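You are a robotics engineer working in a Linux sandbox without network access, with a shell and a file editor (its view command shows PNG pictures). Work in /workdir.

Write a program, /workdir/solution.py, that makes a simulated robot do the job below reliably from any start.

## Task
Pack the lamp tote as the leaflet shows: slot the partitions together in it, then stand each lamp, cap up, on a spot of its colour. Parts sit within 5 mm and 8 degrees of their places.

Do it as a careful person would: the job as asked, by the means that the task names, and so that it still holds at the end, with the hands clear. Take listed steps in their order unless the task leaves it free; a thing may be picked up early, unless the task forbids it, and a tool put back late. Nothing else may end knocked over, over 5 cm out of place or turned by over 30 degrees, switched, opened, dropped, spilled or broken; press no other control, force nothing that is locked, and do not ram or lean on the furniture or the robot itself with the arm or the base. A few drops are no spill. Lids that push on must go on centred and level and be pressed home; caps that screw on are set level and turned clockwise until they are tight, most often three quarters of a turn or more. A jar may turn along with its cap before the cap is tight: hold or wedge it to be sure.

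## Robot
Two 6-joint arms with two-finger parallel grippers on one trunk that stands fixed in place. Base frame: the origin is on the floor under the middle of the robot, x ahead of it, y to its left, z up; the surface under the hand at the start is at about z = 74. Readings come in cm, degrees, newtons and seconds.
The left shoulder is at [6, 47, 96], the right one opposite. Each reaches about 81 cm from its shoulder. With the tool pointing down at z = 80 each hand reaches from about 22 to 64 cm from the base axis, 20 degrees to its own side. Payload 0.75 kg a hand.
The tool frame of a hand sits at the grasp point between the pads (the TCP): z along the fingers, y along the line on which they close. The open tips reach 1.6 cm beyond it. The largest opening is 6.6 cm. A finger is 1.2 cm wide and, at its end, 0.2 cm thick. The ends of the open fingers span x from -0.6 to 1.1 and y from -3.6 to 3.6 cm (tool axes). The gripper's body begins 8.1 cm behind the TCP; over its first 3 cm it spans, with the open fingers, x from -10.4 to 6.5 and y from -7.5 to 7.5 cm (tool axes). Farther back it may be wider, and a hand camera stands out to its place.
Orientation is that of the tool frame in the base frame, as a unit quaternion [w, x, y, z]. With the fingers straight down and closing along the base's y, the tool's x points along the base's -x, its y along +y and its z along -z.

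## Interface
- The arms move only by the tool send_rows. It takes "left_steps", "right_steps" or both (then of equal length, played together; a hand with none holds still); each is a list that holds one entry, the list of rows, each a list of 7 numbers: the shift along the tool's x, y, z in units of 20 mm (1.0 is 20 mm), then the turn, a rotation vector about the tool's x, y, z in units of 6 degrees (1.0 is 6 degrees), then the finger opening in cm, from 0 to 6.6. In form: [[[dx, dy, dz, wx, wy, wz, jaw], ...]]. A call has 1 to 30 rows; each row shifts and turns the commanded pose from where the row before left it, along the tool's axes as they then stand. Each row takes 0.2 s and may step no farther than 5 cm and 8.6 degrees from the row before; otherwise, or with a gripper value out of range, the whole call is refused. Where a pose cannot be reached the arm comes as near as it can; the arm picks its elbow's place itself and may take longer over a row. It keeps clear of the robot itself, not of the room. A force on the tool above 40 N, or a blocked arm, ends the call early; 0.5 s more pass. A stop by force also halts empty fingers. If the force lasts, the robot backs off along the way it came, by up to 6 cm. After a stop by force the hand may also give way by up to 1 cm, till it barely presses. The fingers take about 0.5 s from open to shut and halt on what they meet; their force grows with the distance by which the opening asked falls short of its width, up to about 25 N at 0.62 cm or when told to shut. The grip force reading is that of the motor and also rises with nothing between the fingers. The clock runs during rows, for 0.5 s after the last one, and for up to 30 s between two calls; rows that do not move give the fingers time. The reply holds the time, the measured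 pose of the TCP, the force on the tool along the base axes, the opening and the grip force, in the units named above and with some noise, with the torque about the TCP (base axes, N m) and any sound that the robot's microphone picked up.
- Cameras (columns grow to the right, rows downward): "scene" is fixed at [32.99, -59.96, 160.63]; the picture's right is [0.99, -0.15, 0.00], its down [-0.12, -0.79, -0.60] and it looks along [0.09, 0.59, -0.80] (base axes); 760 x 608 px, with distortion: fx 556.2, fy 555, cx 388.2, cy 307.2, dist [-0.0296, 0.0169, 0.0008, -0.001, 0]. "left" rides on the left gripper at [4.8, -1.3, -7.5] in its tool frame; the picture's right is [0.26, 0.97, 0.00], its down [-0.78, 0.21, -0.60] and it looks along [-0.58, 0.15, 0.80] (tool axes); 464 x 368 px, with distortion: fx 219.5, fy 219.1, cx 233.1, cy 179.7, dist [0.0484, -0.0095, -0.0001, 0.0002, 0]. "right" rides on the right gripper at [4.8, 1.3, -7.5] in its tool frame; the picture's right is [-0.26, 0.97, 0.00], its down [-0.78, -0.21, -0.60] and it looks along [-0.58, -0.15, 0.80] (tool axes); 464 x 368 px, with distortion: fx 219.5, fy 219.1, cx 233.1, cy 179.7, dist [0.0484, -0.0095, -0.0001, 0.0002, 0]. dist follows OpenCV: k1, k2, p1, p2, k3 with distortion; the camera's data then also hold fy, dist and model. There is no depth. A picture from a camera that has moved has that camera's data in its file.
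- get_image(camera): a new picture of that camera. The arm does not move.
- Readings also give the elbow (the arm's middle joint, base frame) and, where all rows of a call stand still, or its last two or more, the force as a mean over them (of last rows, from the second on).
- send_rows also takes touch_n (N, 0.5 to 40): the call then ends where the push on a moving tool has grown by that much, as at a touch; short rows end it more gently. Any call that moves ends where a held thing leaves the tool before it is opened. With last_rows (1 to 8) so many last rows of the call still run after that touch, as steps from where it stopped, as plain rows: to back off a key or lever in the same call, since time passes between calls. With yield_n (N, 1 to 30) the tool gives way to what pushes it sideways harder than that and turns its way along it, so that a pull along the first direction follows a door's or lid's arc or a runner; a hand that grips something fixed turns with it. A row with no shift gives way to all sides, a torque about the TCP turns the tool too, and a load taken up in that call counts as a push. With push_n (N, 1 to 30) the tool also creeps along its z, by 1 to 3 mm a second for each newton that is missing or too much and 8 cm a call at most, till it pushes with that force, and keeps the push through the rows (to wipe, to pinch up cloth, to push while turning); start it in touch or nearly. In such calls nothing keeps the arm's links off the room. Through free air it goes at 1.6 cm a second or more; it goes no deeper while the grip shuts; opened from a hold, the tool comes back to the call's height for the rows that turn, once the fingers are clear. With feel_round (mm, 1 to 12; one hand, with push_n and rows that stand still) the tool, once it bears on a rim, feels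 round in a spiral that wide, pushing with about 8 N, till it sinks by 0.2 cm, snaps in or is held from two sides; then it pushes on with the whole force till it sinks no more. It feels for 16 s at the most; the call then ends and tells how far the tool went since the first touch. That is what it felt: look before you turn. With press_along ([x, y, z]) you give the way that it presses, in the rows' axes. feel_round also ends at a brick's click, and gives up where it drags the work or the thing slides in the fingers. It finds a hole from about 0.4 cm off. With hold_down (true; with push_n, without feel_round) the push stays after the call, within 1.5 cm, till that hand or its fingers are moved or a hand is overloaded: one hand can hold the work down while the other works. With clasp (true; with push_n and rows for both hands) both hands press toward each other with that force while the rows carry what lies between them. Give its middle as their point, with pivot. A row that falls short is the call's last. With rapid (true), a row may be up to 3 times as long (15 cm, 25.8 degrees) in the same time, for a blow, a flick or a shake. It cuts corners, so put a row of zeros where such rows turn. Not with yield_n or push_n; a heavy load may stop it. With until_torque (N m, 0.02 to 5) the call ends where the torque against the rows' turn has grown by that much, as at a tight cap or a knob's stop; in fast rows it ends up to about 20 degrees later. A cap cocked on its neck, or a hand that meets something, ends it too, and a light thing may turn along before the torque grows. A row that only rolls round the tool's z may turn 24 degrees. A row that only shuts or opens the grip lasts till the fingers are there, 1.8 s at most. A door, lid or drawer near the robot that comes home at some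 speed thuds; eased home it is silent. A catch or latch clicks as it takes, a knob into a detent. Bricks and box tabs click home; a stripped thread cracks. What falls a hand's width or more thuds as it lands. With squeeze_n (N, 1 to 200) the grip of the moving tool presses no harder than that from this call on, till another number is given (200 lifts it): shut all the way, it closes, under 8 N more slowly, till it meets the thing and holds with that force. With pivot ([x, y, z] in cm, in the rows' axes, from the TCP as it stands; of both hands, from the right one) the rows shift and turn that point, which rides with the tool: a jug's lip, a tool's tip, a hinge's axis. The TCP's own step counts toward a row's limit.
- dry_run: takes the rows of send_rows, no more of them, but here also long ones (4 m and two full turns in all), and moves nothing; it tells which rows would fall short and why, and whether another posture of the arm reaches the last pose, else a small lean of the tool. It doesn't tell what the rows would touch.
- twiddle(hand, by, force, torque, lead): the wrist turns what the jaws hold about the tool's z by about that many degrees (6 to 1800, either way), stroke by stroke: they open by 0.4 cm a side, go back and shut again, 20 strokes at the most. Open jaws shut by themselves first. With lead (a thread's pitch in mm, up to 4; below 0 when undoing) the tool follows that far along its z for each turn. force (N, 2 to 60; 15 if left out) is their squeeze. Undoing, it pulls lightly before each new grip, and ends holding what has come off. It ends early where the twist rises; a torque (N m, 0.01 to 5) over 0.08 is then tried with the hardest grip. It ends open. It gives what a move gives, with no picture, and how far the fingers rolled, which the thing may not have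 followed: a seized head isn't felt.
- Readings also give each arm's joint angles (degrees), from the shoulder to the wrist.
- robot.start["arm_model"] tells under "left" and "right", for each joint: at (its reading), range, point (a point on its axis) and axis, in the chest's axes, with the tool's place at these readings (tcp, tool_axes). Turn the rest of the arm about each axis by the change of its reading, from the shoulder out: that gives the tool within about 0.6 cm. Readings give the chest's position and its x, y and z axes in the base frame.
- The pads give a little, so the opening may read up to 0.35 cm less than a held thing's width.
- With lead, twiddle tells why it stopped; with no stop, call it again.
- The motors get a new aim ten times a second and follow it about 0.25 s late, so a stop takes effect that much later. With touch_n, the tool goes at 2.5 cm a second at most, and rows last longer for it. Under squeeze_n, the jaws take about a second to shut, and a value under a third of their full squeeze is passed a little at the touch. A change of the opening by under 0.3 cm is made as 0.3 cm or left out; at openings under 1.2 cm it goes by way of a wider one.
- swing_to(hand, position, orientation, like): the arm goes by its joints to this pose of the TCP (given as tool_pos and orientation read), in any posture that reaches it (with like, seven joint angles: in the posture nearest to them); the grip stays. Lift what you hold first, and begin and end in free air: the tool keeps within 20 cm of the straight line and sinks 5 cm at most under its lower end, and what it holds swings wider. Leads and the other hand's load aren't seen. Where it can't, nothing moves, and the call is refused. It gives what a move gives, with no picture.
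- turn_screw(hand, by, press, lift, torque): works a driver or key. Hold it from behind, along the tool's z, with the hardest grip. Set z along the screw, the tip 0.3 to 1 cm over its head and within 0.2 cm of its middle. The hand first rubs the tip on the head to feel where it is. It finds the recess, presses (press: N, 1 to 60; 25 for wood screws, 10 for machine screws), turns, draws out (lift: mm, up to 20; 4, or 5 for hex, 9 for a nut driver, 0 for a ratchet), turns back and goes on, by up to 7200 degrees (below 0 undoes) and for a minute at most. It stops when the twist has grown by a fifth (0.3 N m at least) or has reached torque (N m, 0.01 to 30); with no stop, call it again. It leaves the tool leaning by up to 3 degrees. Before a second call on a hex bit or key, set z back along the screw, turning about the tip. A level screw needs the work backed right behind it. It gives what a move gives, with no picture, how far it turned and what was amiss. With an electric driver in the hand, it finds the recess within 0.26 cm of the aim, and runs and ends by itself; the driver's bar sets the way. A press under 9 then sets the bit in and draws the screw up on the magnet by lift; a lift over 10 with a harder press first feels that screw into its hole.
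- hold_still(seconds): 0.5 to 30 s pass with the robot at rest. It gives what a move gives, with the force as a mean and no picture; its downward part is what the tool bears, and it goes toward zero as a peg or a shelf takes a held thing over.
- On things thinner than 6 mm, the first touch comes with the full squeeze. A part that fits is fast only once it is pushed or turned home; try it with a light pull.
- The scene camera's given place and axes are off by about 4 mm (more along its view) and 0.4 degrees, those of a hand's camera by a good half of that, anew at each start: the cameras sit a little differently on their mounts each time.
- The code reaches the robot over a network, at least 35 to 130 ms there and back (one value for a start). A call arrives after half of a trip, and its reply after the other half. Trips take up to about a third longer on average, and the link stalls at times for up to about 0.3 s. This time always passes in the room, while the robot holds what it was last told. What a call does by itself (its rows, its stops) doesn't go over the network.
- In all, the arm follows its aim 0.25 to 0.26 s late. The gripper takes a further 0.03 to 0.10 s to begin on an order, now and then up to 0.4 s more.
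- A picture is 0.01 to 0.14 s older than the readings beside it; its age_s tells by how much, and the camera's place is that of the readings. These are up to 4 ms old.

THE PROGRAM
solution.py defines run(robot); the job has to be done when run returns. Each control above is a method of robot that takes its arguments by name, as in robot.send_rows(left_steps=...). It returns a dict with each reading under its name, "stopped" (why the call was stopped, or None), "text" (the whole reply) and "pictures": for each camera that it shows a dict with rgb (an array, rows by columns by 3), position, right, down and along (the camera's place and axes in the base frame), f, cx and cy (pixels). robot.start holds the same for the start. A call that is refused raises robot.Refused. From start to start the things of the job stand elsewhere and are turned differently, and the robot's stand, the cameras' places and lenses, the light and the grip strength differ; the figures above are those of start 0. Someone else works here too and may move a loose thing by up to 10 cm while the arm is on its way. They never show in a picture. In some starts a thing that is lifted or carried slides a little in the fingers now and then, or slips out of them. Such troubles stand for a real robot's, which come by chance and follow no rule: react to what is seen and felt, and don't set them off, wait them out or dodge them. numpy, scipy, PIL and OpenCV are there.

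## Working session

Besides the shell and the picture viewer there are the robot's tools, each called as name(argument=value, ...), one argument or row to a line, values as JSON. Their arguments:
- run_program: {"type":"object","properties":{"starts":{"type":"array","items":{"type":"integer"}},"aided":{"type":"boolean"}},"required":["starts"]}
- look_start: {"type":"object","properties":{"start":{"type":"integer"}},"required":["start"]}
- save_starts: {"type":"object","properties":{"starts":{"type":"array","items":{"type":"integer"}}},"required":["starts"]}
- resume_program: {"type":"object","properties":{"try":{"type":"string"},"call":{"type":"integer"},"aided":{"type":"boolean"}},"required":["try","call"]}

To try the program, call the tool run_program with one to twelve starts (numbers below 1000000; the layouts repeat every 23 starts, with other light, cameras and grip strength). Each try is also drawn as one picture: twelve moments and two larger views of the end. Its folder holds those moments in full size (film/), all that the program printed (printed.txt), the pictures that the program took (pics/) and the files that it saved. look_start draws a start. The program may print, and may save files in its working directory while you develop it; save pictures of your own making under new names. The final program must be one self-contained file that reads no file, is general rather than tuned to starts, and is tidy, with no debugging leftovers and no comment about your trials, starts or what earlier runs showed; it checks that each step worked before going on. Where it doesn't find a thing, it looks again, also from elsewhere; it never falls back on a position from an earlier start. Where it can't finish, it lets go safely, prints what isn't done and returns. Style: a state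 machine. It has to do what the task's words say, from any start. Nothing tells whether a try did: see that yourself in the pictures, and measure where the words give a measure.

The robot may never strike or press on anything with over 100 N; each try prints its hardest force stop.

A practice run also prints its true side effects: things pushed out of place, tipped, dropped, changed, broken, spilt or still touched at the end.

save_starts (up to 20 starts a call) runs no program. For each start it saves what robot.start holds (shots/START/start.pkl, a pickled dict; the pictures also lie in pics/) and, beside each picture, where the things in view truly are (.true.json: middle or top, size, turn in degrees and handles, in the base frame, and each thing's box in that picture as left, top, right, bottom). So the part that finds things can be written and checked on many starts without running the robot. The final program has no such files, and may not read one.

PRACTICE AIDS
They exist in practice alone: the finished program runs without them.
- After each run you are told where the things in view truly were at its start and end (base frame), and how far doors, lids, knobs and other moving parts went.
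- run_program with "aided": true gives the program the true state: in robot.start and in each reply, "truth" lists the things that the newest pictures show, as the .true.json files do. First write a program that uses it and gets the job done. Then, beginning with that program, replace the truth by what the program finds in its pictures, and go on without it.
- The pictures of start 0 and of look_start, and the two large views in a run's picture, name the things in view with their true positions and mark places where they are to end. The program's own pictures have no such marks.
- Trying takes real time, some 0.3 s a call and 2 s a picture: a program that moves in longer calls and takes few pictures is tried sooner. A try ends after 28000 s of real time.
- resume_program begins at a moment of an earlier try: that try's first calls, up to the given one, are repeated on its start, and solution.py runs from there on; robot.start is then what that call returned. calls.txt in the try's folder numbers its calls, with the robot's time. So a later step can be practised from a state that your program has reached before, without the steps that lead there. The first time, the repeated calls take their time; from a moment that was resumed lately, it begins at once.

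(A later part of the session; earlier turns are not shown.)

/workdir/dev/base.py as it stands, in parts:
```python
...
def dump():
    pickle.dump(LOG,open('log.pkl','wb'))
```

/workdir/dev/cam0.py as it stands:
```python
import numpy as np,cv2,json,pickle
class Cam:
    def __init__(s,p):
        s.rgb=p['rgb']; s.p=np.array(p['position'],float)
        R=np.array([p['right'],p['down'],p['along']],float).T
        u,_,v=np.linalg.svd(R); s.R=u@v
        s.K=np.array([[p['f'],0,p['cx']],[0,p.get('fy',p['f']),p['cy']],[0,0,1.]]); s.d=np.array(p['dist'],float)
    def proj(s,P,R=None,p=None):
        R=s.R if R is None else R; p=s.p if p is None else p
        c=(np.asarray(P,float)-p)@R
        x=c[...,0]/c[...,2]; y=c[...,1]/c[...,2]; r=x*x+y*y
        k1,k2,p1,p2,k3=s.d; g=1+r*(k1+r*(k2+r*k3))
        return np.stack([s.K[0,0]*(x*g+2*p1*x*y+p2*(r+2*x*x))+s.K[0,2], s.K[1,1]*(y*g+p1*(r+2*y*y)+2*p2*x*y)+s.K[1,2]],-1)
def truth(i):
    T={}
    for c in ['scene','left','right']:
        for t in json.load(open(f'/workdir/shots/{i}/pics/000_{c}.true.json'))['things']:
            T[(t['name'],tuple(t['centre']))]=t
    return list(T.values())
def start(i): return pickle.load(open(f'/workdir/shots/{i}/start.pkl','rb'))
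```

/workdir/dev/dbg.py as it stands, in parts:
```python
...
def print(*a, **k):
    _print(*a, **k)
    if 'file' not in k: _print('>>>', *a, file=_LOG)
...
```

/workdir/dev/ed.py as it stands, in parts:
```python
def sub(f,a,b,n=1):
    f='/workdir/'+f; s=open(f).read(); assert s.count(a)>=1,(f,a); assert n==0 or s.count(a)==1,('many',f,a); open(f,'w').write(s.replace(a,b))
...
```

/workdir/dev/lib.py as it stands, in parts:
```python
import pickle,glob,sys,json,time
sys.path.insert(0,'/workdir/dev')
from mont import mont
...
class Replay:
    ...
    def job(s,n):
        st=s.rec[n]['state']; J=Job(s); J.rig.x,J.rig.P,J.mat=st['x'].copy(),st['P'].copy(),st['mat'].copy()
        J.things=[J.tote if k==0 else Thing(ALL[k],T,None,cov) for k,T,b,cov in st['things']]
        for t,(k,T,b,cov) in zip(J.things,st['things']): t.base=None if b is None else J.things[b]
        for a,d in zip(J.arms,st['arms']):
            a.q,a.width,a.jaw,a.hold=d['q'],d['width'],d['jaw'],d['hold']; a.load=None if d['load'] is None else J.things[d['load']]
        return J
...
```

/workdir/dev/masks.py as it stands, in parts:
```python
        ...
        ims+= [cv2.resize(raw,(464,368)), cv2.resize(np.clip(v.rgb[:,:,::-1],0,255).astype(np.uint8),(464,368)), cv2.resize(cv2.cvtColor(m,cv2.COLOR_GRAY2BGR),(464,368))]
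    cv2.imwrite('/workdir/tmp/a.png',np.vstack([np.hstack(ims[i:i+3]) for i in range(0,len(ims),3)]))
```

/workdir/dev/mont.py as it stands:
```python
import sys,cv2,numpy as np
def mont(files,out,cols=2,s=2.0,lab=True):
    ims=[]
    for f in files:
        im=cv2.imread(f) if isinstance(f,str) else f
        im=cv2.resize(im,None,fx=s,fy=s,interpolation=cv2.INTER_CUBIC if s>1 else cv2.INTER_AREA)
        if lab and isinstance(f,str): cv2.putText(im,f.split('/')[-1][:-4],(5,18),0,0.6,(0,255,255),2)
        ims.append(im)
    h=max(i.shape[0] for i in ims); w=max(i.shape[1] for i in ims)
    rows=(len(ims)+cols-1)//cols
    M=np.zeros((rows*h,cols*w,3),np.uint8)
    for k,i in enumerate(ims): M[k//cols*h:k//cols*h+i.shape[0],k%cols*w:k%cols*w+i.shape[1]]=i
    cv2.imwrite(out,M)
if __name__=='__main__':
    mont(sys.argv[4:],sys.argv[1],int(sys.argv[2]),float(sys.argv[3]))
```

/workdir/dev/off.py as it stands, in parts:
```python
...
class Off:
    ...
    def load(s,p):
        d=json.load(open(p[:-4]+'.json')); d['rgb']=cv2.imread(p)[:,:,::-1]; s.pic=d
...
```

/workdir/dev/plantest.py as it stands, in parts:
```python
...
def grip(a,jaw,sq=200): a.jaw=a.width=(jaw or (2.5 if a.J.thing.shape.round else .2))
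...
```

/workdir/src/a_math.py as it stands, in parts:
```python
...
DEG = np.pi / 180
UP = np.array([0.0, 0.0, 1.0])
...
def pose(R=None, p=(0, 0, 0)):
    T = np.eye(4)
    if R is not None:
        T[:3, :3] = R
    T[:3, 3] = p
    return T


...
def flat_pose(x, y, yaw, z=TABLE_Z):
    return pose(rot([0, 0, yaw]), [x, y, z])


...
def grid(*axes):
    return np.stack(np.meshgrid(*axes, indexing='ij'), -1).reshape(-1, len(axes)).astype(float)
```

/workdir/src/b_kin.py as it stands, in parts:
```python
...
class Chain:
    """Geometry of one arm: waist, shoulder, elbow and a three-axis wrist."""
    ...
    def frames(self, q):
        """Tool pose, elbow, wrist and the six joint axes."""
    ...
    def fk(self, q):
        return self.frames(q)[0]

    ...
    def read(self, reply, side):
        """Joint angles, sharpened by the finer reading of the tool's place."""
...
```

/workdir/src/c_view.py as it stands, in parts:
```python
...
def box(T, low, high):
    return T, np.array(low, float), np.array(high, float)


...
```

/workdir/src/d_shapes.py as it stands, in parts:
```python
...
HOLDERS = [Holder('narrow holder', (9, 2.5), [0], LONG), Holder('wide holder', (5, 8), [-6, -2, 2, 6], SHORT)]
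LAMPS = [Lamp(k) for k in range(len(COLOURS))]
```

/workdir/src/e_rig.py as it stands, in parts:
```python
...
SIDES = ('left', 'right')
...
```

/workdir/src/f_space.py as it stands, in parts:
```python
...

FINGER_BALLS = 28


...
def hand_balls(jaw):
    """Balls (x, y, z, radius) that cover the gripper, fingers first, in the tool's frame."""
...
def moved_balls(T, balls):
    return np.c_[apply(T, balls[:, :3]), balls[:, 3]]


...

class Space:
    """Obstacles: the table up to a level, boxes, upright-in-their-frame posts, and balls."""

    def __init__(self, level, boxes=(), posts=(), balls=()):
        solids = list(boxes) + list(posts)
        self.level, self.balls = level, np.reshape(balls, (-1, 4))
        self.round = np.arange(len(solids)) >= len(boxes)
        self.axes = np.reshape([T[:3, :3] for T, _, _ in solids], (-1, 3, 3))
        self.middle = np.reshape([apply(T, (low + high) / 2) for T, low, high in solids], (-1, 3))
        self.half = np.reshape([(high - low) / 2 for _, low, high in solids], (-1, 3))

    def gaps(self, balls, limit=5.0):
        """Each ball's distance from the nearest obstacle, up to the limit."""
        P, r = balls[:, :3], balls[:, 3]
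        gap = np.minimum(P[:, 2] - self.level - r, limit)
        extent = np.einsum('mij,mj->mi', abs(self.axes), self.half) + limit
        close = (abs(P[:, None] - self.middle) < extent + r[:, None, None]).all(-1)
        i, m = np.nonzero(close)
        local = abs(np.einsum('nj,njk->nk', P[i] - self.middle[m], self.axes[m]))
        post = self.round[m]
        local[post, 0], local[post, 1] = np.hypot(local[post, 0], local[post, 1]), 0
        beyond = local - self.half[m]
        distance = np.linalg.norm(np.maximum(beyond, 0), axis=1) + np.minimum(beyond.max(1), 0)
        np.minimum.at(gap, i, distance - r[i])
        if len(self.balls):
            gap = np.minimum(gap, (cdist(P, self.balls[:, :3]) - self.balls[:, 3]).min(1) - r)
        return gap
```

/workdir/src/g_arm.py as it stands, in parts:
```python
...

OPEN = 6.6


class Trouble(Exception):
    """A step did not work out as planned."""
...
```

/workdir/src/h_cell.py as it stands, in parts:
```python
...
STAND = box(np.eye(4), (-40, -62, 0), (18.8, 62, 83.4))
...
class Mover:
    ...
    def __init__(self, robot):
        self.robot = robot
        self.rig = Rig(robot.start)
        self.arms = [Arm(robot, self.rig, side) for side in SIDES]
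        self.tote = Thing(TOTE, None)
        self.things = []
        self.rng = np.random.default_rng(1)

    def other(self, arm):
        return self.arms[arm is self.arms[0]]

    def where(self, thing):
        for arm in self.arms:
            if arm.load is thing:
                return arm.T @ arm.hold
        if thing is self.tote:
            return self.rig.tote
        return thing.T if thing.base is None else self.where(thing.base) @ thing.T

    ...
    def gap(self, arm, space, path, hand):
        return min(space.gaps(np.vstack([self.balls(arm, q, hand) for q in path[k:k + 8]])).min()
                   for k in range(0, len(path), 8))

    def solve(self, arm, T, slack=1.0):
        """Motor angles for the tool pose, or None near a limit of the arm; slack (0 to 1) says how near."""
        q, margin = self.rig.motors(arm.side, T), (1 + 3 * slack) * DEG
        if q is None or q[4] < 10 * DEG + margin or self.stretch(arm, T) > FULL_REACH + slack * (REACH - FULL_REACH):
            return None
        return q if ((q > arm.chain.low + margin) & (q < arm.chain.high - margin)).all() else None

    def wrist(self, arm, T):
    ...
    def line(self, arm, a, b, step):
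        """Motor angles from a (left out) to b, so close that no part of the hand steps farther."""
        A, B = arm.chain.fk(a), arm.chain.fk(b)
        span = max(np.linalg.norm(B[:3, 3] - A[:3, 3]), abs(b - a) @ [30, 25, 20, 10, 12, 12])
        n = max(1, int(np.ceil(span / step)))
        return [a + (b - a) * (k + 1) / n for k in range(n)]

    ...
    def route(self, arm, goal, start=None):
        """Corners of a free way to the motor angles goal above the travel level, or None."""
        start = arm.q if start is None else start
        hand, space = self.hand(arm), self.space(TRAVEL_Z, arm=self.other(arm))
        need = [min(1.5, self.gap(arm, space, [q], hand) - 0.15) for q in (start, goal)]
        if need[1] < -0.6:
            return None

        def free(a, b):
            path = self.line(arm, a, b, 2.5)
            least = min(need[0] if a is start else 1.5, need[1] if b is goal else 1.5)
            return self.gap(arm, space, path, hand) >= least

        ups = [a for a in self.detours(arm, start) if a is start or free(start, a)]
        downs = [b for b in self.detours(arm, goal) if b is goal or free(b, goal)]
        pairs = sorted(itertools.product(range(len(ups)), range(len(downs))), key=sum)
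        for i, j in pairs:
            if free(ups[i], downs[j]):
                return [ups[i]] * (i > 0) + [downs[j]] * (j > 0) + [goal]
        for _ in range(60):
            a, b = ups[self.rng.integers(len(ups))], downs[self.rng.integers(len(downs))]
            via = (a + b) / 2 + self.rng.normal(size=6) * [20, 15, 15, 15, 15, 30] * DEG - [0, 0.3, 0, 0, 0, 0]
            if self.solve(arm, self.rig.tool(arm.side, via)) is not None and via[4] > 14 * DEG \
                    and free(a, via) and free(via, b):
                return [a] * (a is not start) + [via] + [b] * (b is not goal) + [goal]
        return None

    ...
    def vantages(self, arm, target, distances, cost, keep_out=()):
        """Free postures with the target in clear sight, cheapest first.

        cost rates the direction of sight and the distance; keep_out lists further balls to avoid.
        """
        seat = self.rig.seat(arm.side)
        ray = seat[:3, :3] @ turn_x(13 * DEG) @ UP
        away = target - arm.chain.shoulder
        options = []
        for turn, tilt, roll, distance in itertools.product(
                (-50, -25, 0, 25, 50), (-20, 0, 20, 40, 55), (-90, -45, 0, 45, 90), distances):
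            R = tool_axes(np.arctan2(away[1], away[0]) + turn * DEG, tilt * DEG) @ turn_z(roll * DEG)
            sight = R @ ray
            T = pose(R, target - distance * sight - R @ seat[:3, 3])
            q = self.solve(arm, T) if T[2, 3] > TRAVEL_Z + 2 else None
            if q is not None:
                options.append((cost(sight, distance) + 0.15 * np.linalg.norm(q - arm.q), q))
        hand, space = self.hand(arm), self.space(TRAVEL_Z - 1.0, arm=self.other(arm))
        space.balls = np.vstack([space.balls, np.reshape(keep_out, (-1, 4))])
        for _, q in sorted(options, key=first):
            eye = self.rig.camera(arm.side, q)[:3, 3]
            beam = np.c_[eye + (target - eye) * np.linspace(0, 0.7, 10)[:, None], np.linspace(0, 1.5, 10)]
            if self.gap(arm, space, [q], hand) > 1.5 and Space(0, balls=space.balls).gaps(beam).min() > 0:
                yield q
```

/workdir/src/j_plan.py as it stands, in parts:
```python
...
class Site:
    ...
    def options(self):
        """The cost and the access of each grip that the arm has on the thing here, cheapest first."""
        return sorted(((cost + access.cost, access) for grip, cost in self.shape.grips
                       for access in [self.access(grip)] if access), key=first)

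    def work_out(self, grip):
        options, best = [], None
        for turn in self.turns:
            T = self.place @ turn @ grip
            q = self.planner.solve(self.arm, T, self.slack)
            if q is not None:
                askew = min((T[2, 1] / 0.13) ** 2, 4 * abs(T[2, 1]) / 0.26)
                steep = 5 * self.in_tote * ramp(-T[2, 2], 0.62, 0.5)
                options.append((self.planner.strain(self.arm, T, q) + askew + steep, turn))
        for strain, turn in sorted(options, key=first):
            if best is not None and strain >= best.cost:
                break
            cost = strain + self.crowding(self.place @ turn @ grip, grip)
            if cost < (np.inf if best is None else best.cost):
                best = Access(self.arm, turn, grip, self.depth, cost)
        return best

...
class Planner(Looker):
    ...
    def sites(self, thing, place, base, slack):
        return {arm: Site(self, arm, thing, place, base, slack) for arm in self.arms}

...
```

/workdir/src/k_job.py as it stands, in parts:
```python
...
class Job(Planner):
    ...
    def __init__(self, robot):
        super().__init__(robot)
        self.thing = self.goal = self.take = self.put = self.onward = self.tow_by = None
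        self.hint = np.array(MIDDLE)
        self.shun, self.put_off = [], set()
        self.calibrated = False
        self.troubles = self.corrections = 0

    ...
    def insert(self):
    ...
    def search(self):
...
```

```bash
cd /workdir && cat > dev/fold2.py <<'EOF'
import sys; sys.path.insert(0,'/workdir/dev')
from lib import *
import re,collections
start,out=pickle.load(open('/workdir/runs/027_start2009/fold.pkl','rb'))
print(collections.Counter(re.sub(r'.*\(row \d+: ([^;]*);.*',r'\1',t.split('\n')[0])[:70] for _,_,t in out))
ch={s:Chain(start,s) for s in SIDES}
print(ch['left'].shoulder,ch['left'].upper,ch['left'].fore,ch['left'].crank/DEG,ch['left'].low/DEG,ch['left'].high/DEG)
def feats(side,q):
    c=ch[side]; T,elbow,wrist,_=c.frames(q); B=moved_balls(T,hand_balls(6.6))
    def seg(a,b):
        t=np.clip((B[:,:3]-a)@(b-a)/((b-a)@(b-a)),0,1); return (np.linalg.norm(B[:,:3]-a-t[:,None]*(b-a),axis=1)-B[:,3]).min()
    return seg(c.shoulder,elbow),seg(c.shoulder,c.shoulder-13*UP),Space(0,[STAND]).gaps(B,30).min(),q[2]/DEG
ok=[];bad=[]
for side,qs,t in out:
    m=re.search(r'\(row (\d+): ([^;]*);',t)
    k=int(m.group(1)) if m else 26
    ok+=[feats(side,q) for q in qs[max(k-4,0):k]]
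    if m: bad.append((feats(side,qs[k]),m.group(2)[-18:],side,(qs[k]/DEG).round(),ch[side].fk(qs[k])[:3,3].round()))
ok=np.array(ok); print(len(ok),len(bad),ok.min(0),ok.max(0))
b=np.array([x[0] for x in bad])
import matplotlib; matplotlib.use('Agg'); import matplotlib.pyplot as P
f,a=P.subplots(1,3,figsize=(15,5))
for ax,(i,j) in zip(a,((0,1),(1,2),(0,3))):
    ax.plot(ok[:,i],ok[:,j],'g.',ms=2); ax.plot(b[:,i],b[:,j],'r.'); ax.set_xlabel('upper base stand elbow'.split()[i]); ax.set_ylabel('upper base stand elbow'.split()[j]); ax.grid()
P.tight_layout(); P.savefig('/workdir/tmp/a.png',dpi=90)
for x in sorted(bad,key=lambda x:-min(x[0][:2]))[:25]: print(np.round(x[0],1),*x[1:])
EOF
python dev/fold2.py
```

```text
Counter({'every row is in reach': 262, "the arm would meet the robot's body": 178})
[ 6. 47. 96.] 30.583677018958987 30.00010999979834 11.222354148358955 [-175. -104.    2. -175. -105. -175.] [175.  70. 178. 175. 126. 175.]
1760 178 [ 2.716  2.748 -1.099 95.703] [ 22.512  24.942  26.597 164.808]Traceback (most recent call last):
  File "/workdir/dev/fold2.py", line 21, in <module>
    import matplotlib; matplotlib.use('Agg'); import matplotlib.pyplot as P
    ^^^^^^^^^^^^^^^^^
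ModuleNotFoundError: No module named 'matplotlib'
```

```bash
cd /workdir && python - <<'EOF'
s=open('dev/fold2.py').read()
i=s.index('import matplotlib'); j=s.index('for x in sorted(bad')
s=s[:i]+'''print('bad: nearest of upper/base pct',np.percentile(b[:,:2].min(1),[0,10,50,75,90,95,99,100]))
print('ok pct',np.percentile(ok[:,:2].min(1),[0,1,5,10,25,50]))
'''+s[j:]
open('dev/fold2.py','w').write(s.replace('[:25]','[:45]'))
EOF
python dev/fold2.py
```

```text
Counter({'every row is in reach': 262, "the arm would meet the robot's body": 178})
[ 6. 47. 96.] 30.583677018958987 30.00010999979834 11.222354148358955 [-175. -104.    2. -175. -105. -175.] [175.  70. 178. 175. 126. 175.]
1760 178 [ 2.716  2.748 -1.099 95.703] [ 22.512  24.942  26.597 164.808]
bad: nearest of upper/base pct [ 1.668  3.065  6.385  9.952 12.551 13.433 16.247 21.951]
ok pct [ 2.716  3.662  5.071  6.062  8.114 11.99 ]
[ 22.   22.3  -1.8 125.4] t the robot's body right [ 53.  19. 125.   1.  55. -53.] [ 21. -26.  79.]
[ 17.1  19.7  -0.3 144.4] t the robot's body left [ 42.   3. 144.  54.  34. -36.] [20. 22. 83.]
[ 16.3  16.   -1.2 140.7] t the robot's body left [-55.   4. 141.   1.  50. -48.] [18. 63. 82.]
[ 14.5  14.4  -1.  141.5] t the robot's body right [-67.   1. 142.  11.  61.  16.] [ 16. -61.  84.]
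[ 14.4  14.4  -0.2 134.6] t the robot's body right [ 57.   2. 135.   2.  71.  75.] [ 16. -31.  86.]
[ 14.1  14.2   0.2 137.1] t the robot's body left [ 75.  -1. 137.   2.  68.  59.] [10. 29. 86.]
[ 14.1  14.   -0.8 142.5] t the robot's body right [-44.   1. 142.   1.  56. -52.] [ 19. -59.  83.]
[ 13.9  13.6  -1.6 141.2] t the robot's body right [-43.   6. 141.   4.  56. -70.] [ 20. -58.  82.]
[ 16.1  13.4  -2.1 140.8] t the robot's body left [-91.  14. 141.  -4.  55. -33.] [ 4. 63. 79.]
[ 14.1  13.4  -1.3 147.5] t the robot's body left [-53.  -2. 147.   3.  37.  62.] [19. 63. 82.]
[ 13.   13.2  -0.5 140.8] t the robot's body left [ 44.  -2. 141.  14.  67. 109.] [15. 32. 86.]
[ 13.2  13.   -1.1 146.4] t the robot's body right [-14.  -1. 146. -13.  52.  61.] [ 21. -54.  83.]
[ 13.3  12.9  -1.  143.3] t the robot's body right [ 50.   5. 143. -13.  60.  63.] [ 19. -38.  83.]
[ 13.2  12.9  -0.9 148.9] t the robot's body left [ 29.  -9. 149.   1.  48. -36.] [21. 38. 84.]
[ 12.9  12.8  -0.7 145.6] t the robot's body right [ 62.  -6. 146.  -3.  57. -25.] [ 15. -33.  85.]
[ 13.7  12.8  -2.1 153.7] t the robot's body right [ 48.  -4. 154.   7.  29.  35.] [ 18. -32.  81.]
[ 12.8  12.7  -0.4 145.5] t the robot's body left [ 38.  -8. 145.  -2.  57.  18.] [20. 37. 85.]
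[ 12.7  14.1  -0.9 155.6] t the robot's body left [ 35.  -3. 156.  28.  15. -70.] [23. 32. 80.]
[ 13.   12.5  -0.7 141.6] t the robot's body left [-59.   1. 142.   5.  62.  54.] [16. 60. 84.]
[ 12.6  12.2  -1.2 147.8] t the robot's body left [-35.  -3. 148.  -7.  46. -51.] [20. 59. 82.]
[ 14.2  11.8  -1.1 152.5] t the robot's body left [-16.   7. 153.  -0.  29.  46.] [22. 52. 77.]
[ 12.   11.8  -1.1 147.5] t the robot's body left [ 28.  -6. 147.  10.  47.  86.] [21. 36. 83.]
[ 11.7  11.5  -0.7 150.4] t the robot's body right [-60. -12. 150.   0.  42. -64.] [ 16. -64.  84.]
[ 12.2  11.5  -1.5 154.5] t the robot's body left [-43. -14. 155.   4.  37.   5.] [20. 59. 83.]
[ 12.4  11.5   2.7 139.4] t the robot's body right [ -13.    2.  139.   -5.   71. -106.] [ 20. -52.  86.]
[ 12.1  11.3  -1.4 148.8] t the robot's body left [ -1.   1. 149.   4.  52.  22.] [20. 46. 81.]
[ 11.4  11.3  -0.7 145.2] t the robot's body left [ -2.   0. 145.   2.  58.  81.] [21. 47. 83.]
[ 12.3  11.2  -1.2 142.8] t the robot's body right [ -9.   6. 143.   5.  59. -83.] [ 21. -48.  82.]
[ 13.1  11.2  -2.  148.4] t the robot's body left [ 10.   9. 148.  -3.  48. -16.] [20. 45. 79.]
[ 12.   11.2  -1.3 154.5] t the robot's body left [-46.  -9. 154.   1.  34. -51.] [19. 60. 82.]
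[ 11.1  11.    2.5 147.6] t the robot's body right [-10. -13. 148.  -4.  64.  43.] [ 20. -51.  87.]
[ 11.8  11.   -1.6 150.4] t the robot's body left [-33.   0. 150.   1.  44. -56.] [20. 55. 81.]
[ 11.   10.9   0.2 144. ] t the robot's body right [-52.  -5. 144.  -5.  65. 117.] [ 14. -60.  86.]
[ 11.   10.8  -0.4 145.9] t the robot's body left [ 84.  -4. 146.  -1.  67.  24.] [ 8. 34. 85.]
[ 10.7  10.8   0.4 146.3] t the robot's body right [-24.  -1. 146. -11.  60. -99.] [ 18. -56.  84.]
[ 11.5  10.7  -1.1 150.5] t the robot's body left [-19.  -3. 151. -10.  42. -83.] [22. 55. 81.]
[ 10.7  10.7   3.4 145.2] t the robot's body left [-40. -18. 145.   2.  72. -43.] [17. 55. 89.]
[ 12.4  10.7  -1.4 147. ] t the robot's body right [ -3.   1. 147.  -4.  58. -33.] [ 20. -49.  83.]
[ 10.6  10.6  -0.1 145.7] t the robot's body left [  70.   -9.  146.  -21.   39. -144.] [18. 26. 86.]
[ 10.5  10.5   0.4 147. ] t the robot's body right [ 38.  -7. 147.  -2.  57. -76.] [ 19. -38.  84.]
[ 11.   10.5   1.1 144.4] t the robot's body left [ -5.  -1. 144.   8.  64.  82.] [20. 46. 84.]
[ 10.5  10.3   2.  145.2] t the robot's body left [ 16.  -6. 145.  -1.  65. -66.] [20. 43. 86.]
[ 10.3  10.6  -1.5 161.5] t the robot's body right [-43.  -9. 161. -37.  22.  29.] [ 16. -63.  81.]
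[ 11.5  10.2   3.3 140.1] t the robot's body left [ -5.  -2. 140.  -1.  75. -87.] [20. 49. 87.]
[ 10.   10.    0.9 147.8] t the robot's body right [ 26. -13. 148.   1.  63.  55.] [ 19. -41.  86.]
```

```bash
cd /workdir && cat > dev/fold3.py <<'EOF'
import sys; sys.path.insert(0,'/workdir/dev')
from lib import *
import re
from scipy.optimize import differential_evolution
start,out=pickle.load(open('/workdir/runs/027_start2009/fold.pkl','rb'))
ch={s:Chain(start,s) for s in SIDES}
def geo(side,q,jaw=6.6):
    c=ch[side]; T,elbow,wrist,_=c.frames(q); B=moved_balls(T,hand_balls(jaw))
    a,b=c.shoulder,elbow
    t=np.clip((B[:,:3]-a)@(b-a)/((b-a)@(b-a)),0,1); up=(np.linalg.norm(B[:,:3]-a-t[:,None]*(b-a),axis=1)-B[:,3]).min()
    return up,np.linalg.norm(B[:,:2]-a[:2],axis=1),B[:,2],B[:,3],Space(0,[STAND]).gaps(B,30).min()
def cyl(g,R,h):
    d=np.c_[g[1]-R,g[2]-h]; return (np.linalg.norm(np.maximum(d,0),axis=1)+np.minimum(d.max(1),0)-g[3]).min()
ok=[];bad=[]
for side,qs,t in out:
    m=re.search(r'\(row (\d+): ([^;]*);',t); k=int(m.group(1)) if m else 26
    ok+=[geo(side,q) for q in qs[max(k-3,0):k]]
    if m: bad.append(geo(side,qs[k]))
bad=[g for g in bad if g[4]>0.3]; ok=[g for g in ok if g[4]>0.3 and g[0]<15]
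print(len(ok),len(bad))
for U in (4,5,5.5,6,6.5,7,8):
  best=[]
  for R in np.arange(8,15,0.5):
    for h in np.arange(84,100,1.):
        f=lambda g:g[0]<U or cyl(g,R,h)<0
        miss=sum(not f(g) for g in bad)
        if miss<=6: best.append((miss,sum(f(g) for g in ok),R,h))
  print(U,sorted(best)[:3])
pickle.dump((ok,bad),open('/workdir/tmp/fold.pkl','wb'))
EOF
OMP_NUM_THREADS=1 python dev/fold3.py
```

```text
929 131
4 [(4, np.int64(514), np.float64(11.5), np.float64(99.0)), (4, np.int64(543), np.float64(12.0), np.float64(99.0)), (4, np.int64(576), np.float64(12.5), np.float64(99.0))]
5 [(2, np.int64(429), np.float64(11.5), np.float64(97.0)), (2, np.int64(464), np.float64(12.0), np.float64(97.0)), (2, np.int64(479), np.float64(11.5), np.float64(98.0))]
5.5 [(1, np.int64(355), np.float64(11.5), np.float64(95.0)), (1, np.int64(385), np.float64(12.0), np.float64(95.0)), (1, np.int64(396), np.float64(11.5), np.float64(96.0))]
6 [(1, np.int64(319), np.float64(12.5), np.float64(92.0)), (1, np.int64(325), np.float64(12.0), np.float64(93.0)), (1, np.int64(332), np.float64(11.5), np.float64(94.0))]
6.5 [(0, np.int64(360), np.float64(12.5), np.float64(92.0)), (0, np.int64(365), np.float64(12.0), np.float64(93.0)), (0, np.int64(370), np.float64(11.5), np.float64(94.0))]
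7 [(0, np.int64(407), np.float64(11.5), np.float64(94.0)), (0, np.int64(408), np.float64(12.0), np.float64(93.0)), (0, np.int64(409), np.float64(12.5), np.float64(92.0))]
8 [(0, np.int64(456), np.float64(12.0), np.float64(92.0)), (0, np.int64(468), np.float64(11.5), np.float64(94.0)), (0, np.int64(477), np.float64(12.0), np.float64(93.0))]
```

```bash
cd /workdir && cat > dev/fold4.py <<'EOF'
import sys; sys.path.insert(0,'/workdir/dev')
from lib import *
ok,bad=pickle.load(open('/workdir/tmp/fold.pkl','rb'))
def pack(G): return np.array([g[0] for g in G]),np.array([g[1] for g in G]),np.array([g[2] for g in G]),G[0][3]
def cyl(G,R,h):
    a,b=G[1]-R,G[2]-h; return (np.hypot(np.maximum(a,0),np.maximum(b,0))+np.minimum(np.maximum(a,b),0)-G[3]).min(1)
O,B=pack(ok),pack(bad)
for z in range(83,103,2):
    d=O[3]**2-(O[2]-z)**2; r=np.where(d>0,O[1]-np.sqrt(np.maximum(d,0)),99).min(1); print(z,np.sort(r)[[0,3,10,30]])
cs={(R,h):(cyl(O,R,h)<0,cyl(B,R,h)<0) for R in np.arange(5,14,.5) for h in np.arange(84,100,1.)}
res=[]
for U in (5,5.5,6,6.5):
    for k1,(o1,b1) in cs.items():
        for k2,(o2,b2) in cs.items():
            if k2[0]<k1[0] and k2[1]>k1[1]:
                miss=(~(b1|b2|(B[0]<U))).sum()
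                if miss<=3: res.append((miss,int((o1|o2|(O[0]<U)).sum()),U,np.array(k1),np.array(k2)))
for m in range(4): print(*sorted([r for r in res if r[0]==m],key=lambda r:r[1])[:3],sep='\n')
EOF
OMP_NUM_THREADS=1 python dev/fold4.py
```

```text
83 [13.497 14.368 15.02  18.353]
85 [11.329 12.545 13.634 14.867]
87 [11.149 11.668 12.145 12.928]
89 [ 9.63  10.904 11.276 12.026]
91 [ 8.608  9.331  9.842 10.667]
93 [6.869 7.298 7.79  8.812]
95 [4.507 5.738 6.503 7.076]
97 [2.892 3.574 4.329 5.426]
99 [1.795 2.14  2.912 3.831]
101 [1.02  1.833 2.399 3.064]
(np.int64(0), 287, 6.5, array([12., 90.]), array([ 9.5, 93. ]))
(np.int64(0), 294, 6.5, array([12.5, 90. ]), array([ 9.5, 92. ]))
(np.int64(0), 296, 6.5, array([12., 90.]), array([10., 93.]))
(np.int64(1), 270, 6, array([12., 90.]), array([ 9.5, 94. ]))
(np.int64(1), 270, 6.5, array([11.5, 90. ]), array([ 9.5, 93. ]))
(np.int64(1), 271, 6.5, array([12., 90.]), array([ 8.5, 93. ]))
(np.int64(2), 235, 5.5, array([12., 90.]), array([ 9.5, 94. ]))
(np.int64(2), 235, 5.5, array([12., 91.]), array([ 8.5, 94. ]))
(np.int64(2), 239, 6, array([12., 90.]), array([ 8.5, 94. ]))
(np.int64(3), 199, 5.5, array([12., 90.]), array([ 8.5, 94. ]))
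(np.int64(3), 212, 5.5, array([11.5, 91. ]), array([ 8.5, 94. ]))
(np.int64(3), 212, 5.5, array([12., 91.]), array([ 6.5, 95. ]))
```

View /workdir/runs/026_start2009/film.png

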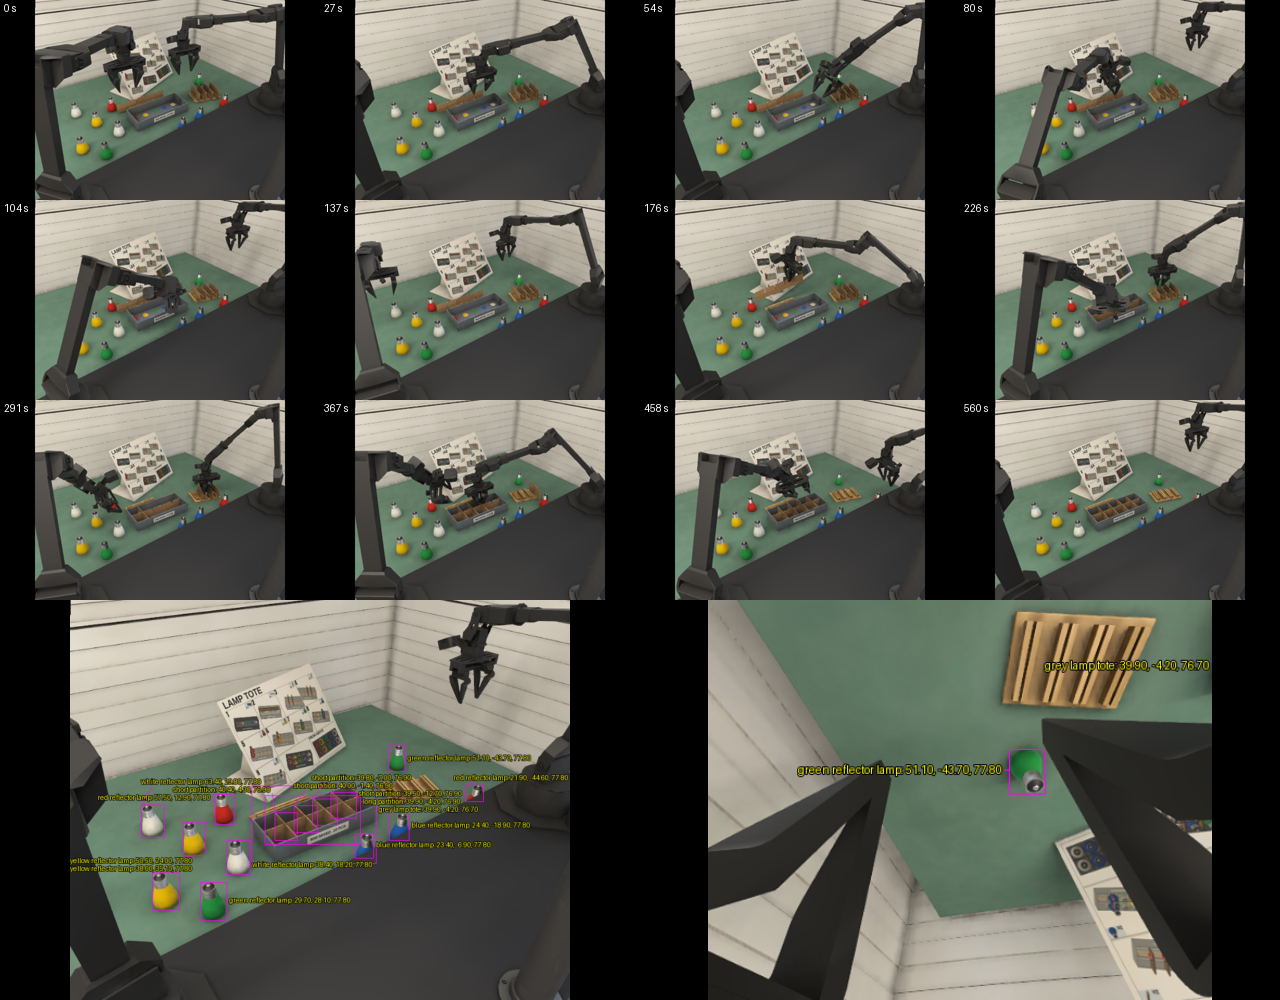

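```bash
cd /workdir && python - <<'EOF'
import sys; sys.path.insert(0,'dev')
from ed import *
sub('src/f_space.py','''class Space:''','''def own_gap(chain, q):
    """The room between the hand and its own arm's foot and upper link, which only a folded arm can lack."""
    if q[2] < 125 * DEG:
        return np.inf
    T, elbow, _, _ = chain.frames(q)
    foot = [box(pose(None, chain.shoulder), (-r, -r, -14), (r, r, top)) for r, top in ((12, -6), (9.5, -3))]
    link = np.linspace(np.r_[chain.shoulder, 6.5], np.r_[elbow, 6.5], 12)
    return Space(0, posts=foot, balls=link).gaps(moved_balls(T, hand_balls(OPEN))).min()


class Space:''')
sub('src/f_space.py','FINGER_BALLS = 28\n','OPEN = 6.6\nFINGER_BALLS = 28\n')
sub('src/g_arm.py','OPEN = 6.6\n\n\n','')
sub('src/h_cell.py','''        return q if ((q > arm.chain.low + margin) & (q < arm.chain.high - margin)).all() else None
''','''        in_range = ((q > arm.chain.low + margin) & (q < arm.chain.high - margin)).all()
        return q if in_range and own_gap(arm.chain, q) > slack - 0.6 else None
''')
sub('src/h_cell.py','''        need = [min(1.5, self.gap(arm, space, [q], hand) - 0.15) for q in (start, goal)]
        if need[1] < -0.6:
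            return None

        def free(a, b):
            path = self.line(arm, a, b, 2.5)
            least = min(need[0] if a is start else 1.5, need[1] if b is goal else 1.5)
            return self.gap(arm, space, path, hand) >= least

''','''
        def room(path):
            return min(self.gap(arm, space, path, hand), 2.2 + min(own_gap(arm.chain, q) for q in path))

        def free(a, b):
            least = min(need[0] if a is start else 1.5, need[1] if b is goal else 1.5)
            return room(self.line(arm, a, b, 2.5)) >= least

        need = [min(1.5, room([q]) - 0.15) for q in (start, goal)]
        if need[1] < -0.6:
            return None
''')
sub('src/h_cell.py','''        self.rng = np.random.default_rng(1)

''','''        self.rng = np.random.default_rng(1)
        self.troubles = 0

    def whim(self):
        """A random cost that grows as troubles repeat, so that a retry goes about things differently."""
        return 0.5 * (self.troubles - 1) * self.rng.random() if self.troubles > 1 else 0

''')
sub('src/h_cell.py','0.15 * np.linalg.norm(q - arm.q), q))','0.15 * np.linalg.norm(q - arm.q) + self.whim(), q))')
sub('src/j_plan.py','+ askew + steep, turn))','+ askew + steep + self.planner.whim(), turn))')
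sub('src/k_job.py','self.troubles = self.corrections = 0','self.corrections = 0')
EOF
head -12 src/g_arm.py; cat dev/plantest.py; cat > dev/near_base.py <<'EOF'
import sys; sys.path.insert(0,'/workdir/dev')
from lib import *
r=Replay('026_start2009'); J=r.job(77)
lamp=[t for t in J.things if t.shape is LAMPS[0] and t.T[1,3]<-30][0]
J.things=[t for t in J.things if t is lamp or not (t.shape in HOLDERS or t.shape.round)]
for y in (-56,-52,-47,-43,-38,-30,0,30,38,47):
    row=[]
    for x in (21.3,22,23,25):
        lamp.T=flat_pose(x,y,0); c=[]
        for slack in (1,.3):
            o=sorted((o for s in J.sites(lamp,lamp.T,None,slack).values() for o in s.options()[:1]),key=first)
            c.append('%.1f/%2.0f'%(o[0][0],np.degrees(np.arccos(-o[0][1].grip[2,2]))) if o else '  -   ')
        row.append(' '.join(c))
    print(y,' | '.join(row))
EOF
OMP_NUM_THREADS=1 python dev/near_base.py
```

```text
# ---------------------------------------------------------------- arms

class Trouble(Exception):
    """A step did not work out as planned."""


class Arm:
    """One arm, steered in joint space.

    Each joint trails its command by its load and by a friction that changes sides with the
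    direction of travel.  Both are added to the commands, and what is left is learned from the
    readings.
import sys; sys.path.insert(0,'/workdir/dev')
from lib import *
import cam0, traceback
LEAF=pickle.load(open('/workdir/tmp/leaf.pkl','rb')); LEAF[14]=flat_pose(76,-5,0)
class R:
    class Refused(Exception): pass
    def __init__(s,i): s.start=cam0.start(i)
def follow(a,path,learn=True): a.q=path[-1]; a.width=a.jaw; a.n=getattr(a,'n',0)+len(path); return True
def grip(a,jaw,sq=200): a.jaw=a.width=(jaw or (2.5 if a.J.thing.shape.round else .2))
Arm.follow=follow; Arm.grip=grip
class V: pass
def look(J,arm,w=0):
    v=V(); v.confirms=J.things; v.denies=[]; return v
Job.look=look; Job.snap=lambda J,a:None; Job.fit_load=lambda *a:True; Job.watch=lambda *a:[]; Job.recheck=lambda *a:[]; Job.fit_seated=lambda *a:None; Job.circle=lambda *a:[]
def acc(t):
    G=t.grip; p=apply(G,PAD*UP)
    return '%s%s%.0f%s'%(t.arm.side[0].upper(),'' if abs(p[0])<.01 else '(%.1f,%.1f)'%(p[0],p[2]),np.degrees(np.arccos(-G[2,2])),'f' if G[1,1]<0 else '')
def setup(i,move=None):
    J=Job(R(i)); tr=cam0.truth(i)
    for a in J.arms: a.J=J
    g=lambda n:[t for t in tr if n in t['name']]
    J.rig.put_tote(tp(g('tote')[0])); J.things.append(J.tote); J.things.append(Thing(LEAFLET,LEAF[i]))
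    for h,n in zip(HOLDERS,('long','short')):
        ts=g(n); c=np.mean([t['centre'] for t in ts],0); H=Thing(h,flat_pose(c[0],c[1],ts[0]['yaw']*DEG)); J.things+=[H]+[Thing(h.plate,s,H) for s in h.seats]
    for l in LAMPS:
        ts=g(COLOURS[l.colour]+' ref')
        if len(ts)<2: print('  only',len(ts),l.name); ts=ts+[dict(centre=[30+6*l.colour,56,0],yaw=0)]*(2-len(ts))
        J.things+=[Thing(l,tp(t)) for t in ts]
    J.mat=(TABLE[:,0]>min(23,min(t['centre'][0] for t in tr)-3))&(abs(TABLE[:,1])<55)
    return J
def play(J,i):
    st=J.choose; o=[]; t0=time.time(); worst=0; n=0
    try:
        while st is not None and st!=J.finish and n<200:
            t=time.time(); nx=st(); worst=max(worst,time.time()-t); n+=1
            if nx==J.fetch: o.append('| '+J.thing.shape.name[:2]+' '+acc(J.take)+('/%.0f'%np.degrees(np.arccos(J.take.turn[2,2])) if J.take.turn[2,2]<.999 else ''))
            if st==J.tow: o.append('TOW'+str(np.round(J.tow_by/([DEG]*3+[1]*3),1)[2:5]))
            if st==J.hand_over: o.append('~'+str(np.round(J.onward[3][:2,3])))
            if st==J.set_down and nx==J.choose: o.append('_'+str(np.round(J.onward[1][:2,3])))
            if st==J.insert and nx==J.choose: o.append('>'+acc(J.put)+':%.1f'%J.put.cost)
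            st=nx
    except Trouble as e: o.append('TROUBLE %s %s'%(st.__name__,e))
    except Exception: traceback.print_exc()
    print(i,'%.0fs/%.0f'%(time.time()-t0,worst),' '.join(o),flush=True)
if __name__=='__main__':
    for i in map(int,sys.argv[1:]): play(setup(i),i)Traceback (most recent call last):
  File "/workdir/dev/near_base.py", line 4, in <module>
    lamp=[t for t in J.things if t.shape is LAMPS[0] and t.T[1,3]<-30][0]
         ~~~~~~~~~~~~~~~~~~~~~~~~~~~~~~~~~~~~~~~~~~~~~~~~~~~~~~~~~~~~~^^^
IndexError: list index out of range
```

```bash
cd /workdir && sed -i 's/^# -\{64\} arms$/&\n/' src/g_arm.py && sed -i 's/^lamp=.*/lamp=[t for t in J.things if t.shape is LAMPS[0]][0]/' dev/near_base.py && head -5 src/g_arm.py && OMP_NUM_THREADS=1 python dev/near_base.py; (seq 0 11 | xargs env OMP_NUM_THREADS=1 python dev/plantest.py > tmp/pt_a.txt 2>&1 & seq 12 22 | xargs env OMP_NUM_THREADS=1 python dev/plantest.py > tmp/pt_b.txt 2>&1; wait); cat tmp/pt_a.txt tmp/pt_b.txt | awk '{print $1,$2, gsub(/>/,""), /TROUBLE/ ? $0 : ""}' | tr '\n' ';'
```

```text
# ---------------------------------------------------------------- arms


class Trouble(Exception):
    """A step did not work out as planned."""
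-56 0.6/10 0.6/10 | 0.6/10 0.2/ 0 | 0.2/ 0 0.2/ 0 | 0.2/ 0 0.2/ 0
-52 0.8/20 0.8/20 | 0.8/20 0.6/10 | 0.6/10 0.5/10 | 0.2/ 0 0.2/ 0
-47 0.8/20 0.8/20 | 0.8/20 0.8/20 | 0.8/20 0.6/10 | 0.2/ 0 0.2/ 0
-43 0.8/20 0.8/20 | 0.8/20 0.6/10 | 0.6/10 0.5/10 | 0.2/ 0 0.2/ 0
-38 0.6/10 0.6/10 | 0.6/10 0.2/ 0 | 0.2/ 0 0.2/ 0 | 0.2/ 0 0.2/ 0
-30 0.2/ 0 0.2/ 0 | 0.1/ 0 0.1/ 0 | 0.1/ 0 0.1/ 0 | 0.1/ 0 0.1/ 0
0 0.1/ 0 0.1/ 0 | 0.1/ 0 0.1/ 0 | 0.0/ 0 0.0/ 0 | 0.0/ 0 0.0/ 0
30 0.1/ 0 0.1/ 0 | 0.1/ 0 0.1/ 0 | 0.0/ 0 0.0/ 0 | 0.0/ 0 0.0/ 0
38 0.6/10 0.6/10 | 0.6/10 0.2/ 0 | 0.1/ 0 0.1/ 0 | 0.1/ 0 0.1/ 0
47 0.8/20 0.8/20 | 0.8/20 0.8/20 | 0.8/20 0.5/10 | 0.1/ 0 0.1/ 0
0 13s/2 15 ;1 16s/4 15 ;2 12s/2 15 ;3 11s/2 15 ;4 8s/1 15 ;5 8s/1 15 ;6 15s/3 15 ;7 10s/2 15 ;8 8s/2 15 ;9 9s/1 15 ;10 8s/1 15 ;11 7s/1 15 ;12 9s/1 15 ;13 9s/1 15 ;14 14s/3 15 ;15 9s/2 15 ;16 9s/1 15 ;17 10s/2 15 ;18 10s/2 15 ;19 8s/1 15 ;20 13s/3 15 ;21 13s/3 15 ;22 7s/1 15 ;
```

```bash
cd /workdir && grep -B8 -A12 "long partition is not seen" runs/026_start2001/log.txt | cut -c1-200; echo; grep -B8 -A14 "tote is not seen" runs/026_start2002/log.txt | cut -c1-200; echo; grep -B9 -A3 "lamp does not go" runs/026_start2010/log.txt | cut -c1-200
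```

```text
   v23 left tote True 97/104 [ 0.06 -0.07  0.13  0.08 -0.1   0.  ] jumps 0 est-true [-0.21  0.6   0.  ] dyaw 0.8 tilt 0.0/0
   v23 confirms ['leafle', 'wide h', 'narrow'] missing []
CHOOSE t=180 call=63 cpu=10
FETCH t=180 call=63 cpu=11 long partition [58.1   5.07 74.8 ] left x -5.4 z 3.5 tilt 20 flip 0 lean 0 cost 0.36 goal [0. 0.]
   v24 left tote True 91/99 [ 0.03 -0.06  0.11  0.05 -0.04 -0.  ] jumps 0 est-true [-0.21  0.6   0.  ] dyaw 0.8 tilt 0.0/0
   v24 confirms ['leafle', 'wide h', 'narrow'] missing []
   v25 left tote None 46/49
   v25 confirms ['leafle', 'wide h'] missing []
>>> Trouble in fetch: the long partition is not seen in its place
RECOVER t=186 call=67 cpu=12
SEARCH t=193 call=71 cpu=12
   v26 left tote True 99/135 [-0.01  0.05  0.07 -0.    0.01  0.01] jumps 0 est-true [-0.21  0.6   0.  ] dyaw 0.8 tilt 0.0/0
   v26 confirms ['wide h', 'narrow'] missing []
CHOOSE t=198 call=73 cpu=13
FETCH t=198 call=73 cpu=14 long partition [58.97 -0.68 74.8 ] left x -10.2 z 3.5 tilt 20 flip 0 lean 0 cost 0.54 goal [0. 0.]
   v27 left tote True 90/96 [ 0.04 -0.03  0.12  0.1  -0.   -0.01] jumps 0 est-true [-0.21  0.59  0.  ] dyaw 0.8 tilt 0.0/0
   v27 confirms ['leafle', 'wide h', 'narrow'] missing []
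   v28 left tote None 41/44
   v28 confirms ['leafle', 'wide h', 'narrow'] missing []
   settle 0.05 -> 0.05 in 0
   settle 0.35 -> 0.21 in 1

   v145 right tote True 60/86 [-0.01 -0.   -0.07 -0.   -0.03 -0.  ] jumps 0 est-true [-0.09  0.28  0.  ] dyaw 0.5 tilt 0.0/0
   v146 left tote True 138/143 [-0.03 -0.    0.07 -0.   -0.03 -0.  ] jumps 0 est-true [-0.09  0.27  0.  ] dyaw 0.6 tilt 0.0/0
   v[145, 146] load True 79/112 slid [ 0.14 -0.19 -0.03  0.08 -0.02 -0.16] w 2.5 est-true [-0.21  0.4   0.16] dyaw 0.0 tilt 0.0/0
   settle 0.12 -> 0.23 in 6
   lower True off [ 0.05  0.35 -0.04 -0.21  0.02 -0.13] F [-1.8, 2.0, 2.7]
   lower True off [-0.04  0.15 -0.   -0.21 -0.03  0.19] F [-11.4, 9.9, 4.7]
   v147 right tote False 37/78
   v148 left tote None 12/16
>>> Trouble in insert: the tote is not seen in its place
RECOVER t=928 call=416 cpu=49
SEARCH t=936 call=420 cpu=49
   v149 right tote True 190/222 [ 0.    0.01  0.04  0.    0.05 -0.01] jumps 0 est-true [-0.09  0.3   0.  ] dyaw 0.6 tilt 0.0/0
   v149 confirms ['blue l', 'narrow'] missing []
CARRY t=943 call=422 cpu=49
INSERT t=943 call=422 cpu=49 left x 0.2 z 6.0 tilt 10 flip 0 lean 0 cost 1.07
   v150 right tote True 170/208 [-0.02 -0.   -0.03 -0.01 -0.04 -0.01] jumps 0 est-true [-0.09  0.28  0.  ] dyaw 0.6 tilt 0.0/0
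   v151 left tote True 137/143 [-0.03  0.    0.   -0.01 -0.02  0.  ] jumps 0 est-true [-0.09  0.27  0.  ] dyaw 0.6 tilt 0.0/0
   v[150, 151] load True 88/115 slid [ 0.07 -0.11 -0.02  0.02 -0.   -0.03] w 2.5 est-true [-0.15  0.41  0.16] dyaw 0.0 tilt 0.3/1
   settle 0.15 -> 0.11 in 3
   lower True off [ 0.08  0.34  0.13 -0.26  0.01 -0.38] F [-2.9, 2.4, 2.3]
   lower True off [ 0.03 -0.24  0.12 -0.01 -0.    0.22] F [0.5, -1.7, 8.5]
   v152 right tote True 149/190 [ 0.    0.01 -0.02 -0.01  0.01 -0.01] jumps 0 est-true [-0.1   0.29  0.  ] dyaw 0.6 tilt 0.0/0
   v153 left tote None 15/20

   v[94] load True 55/55 slid [-0.14 -0.04 -0.   -0.09 -0.02 -0.01] w 2.43 est-true [0.76 0.13 0.  ] dyaw 0.0 tilt 0.5/1
CARRY t=565 call=252 cpu=34
INSERT t=565 call=252 cpu=34 right x -0.1 z 6.2 tilt 0 flip 0 lean 0 cost 0.00
   v95 left tote True 153/155 [ 0.   -0.01  0.04  0.02  0.01  0.01] jumps 0 est-true [0.8  0.14 0.  ] dyaw -0.1 tilt 0.0/0
   v96 right tote True 55/61 [ 0.01  0.    0.08  0.    0.   -0.  ] jumps 0 est-true [0.8  0.14 0.  ] dyaw -0.1 tilt 0.0/0
   v[95, 96] load True 95/106 slid [ 0.14  0.37  0.01  0.01 -0.02 -0.02] w 2.43 est-true [0.79 0.13 0.  ] dyaw 0.0 tilt 0.5/0
   settle 0.39 -> 0.11 in 3
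   lower True off [-0.09  0.05  0.07 -0.09 -0.01 -0.1 ] F [-5.4, -5.1, 0.7]
   lower False off [-0.14 -0.6  -0.01  0.26 -0.01  0.41] F [0.0, 0.0, 12.9]
>>> Trouble in insert: the red lamp does not go in
RECOVER t=590 call=263 cpu=34
CARRY t=597 call=267 cpu=35
INSERT t=597 call=267 cpu=35 right x -0.1 z 6.2 tilt 0 flip 0 lean 0 cost 0.07
```

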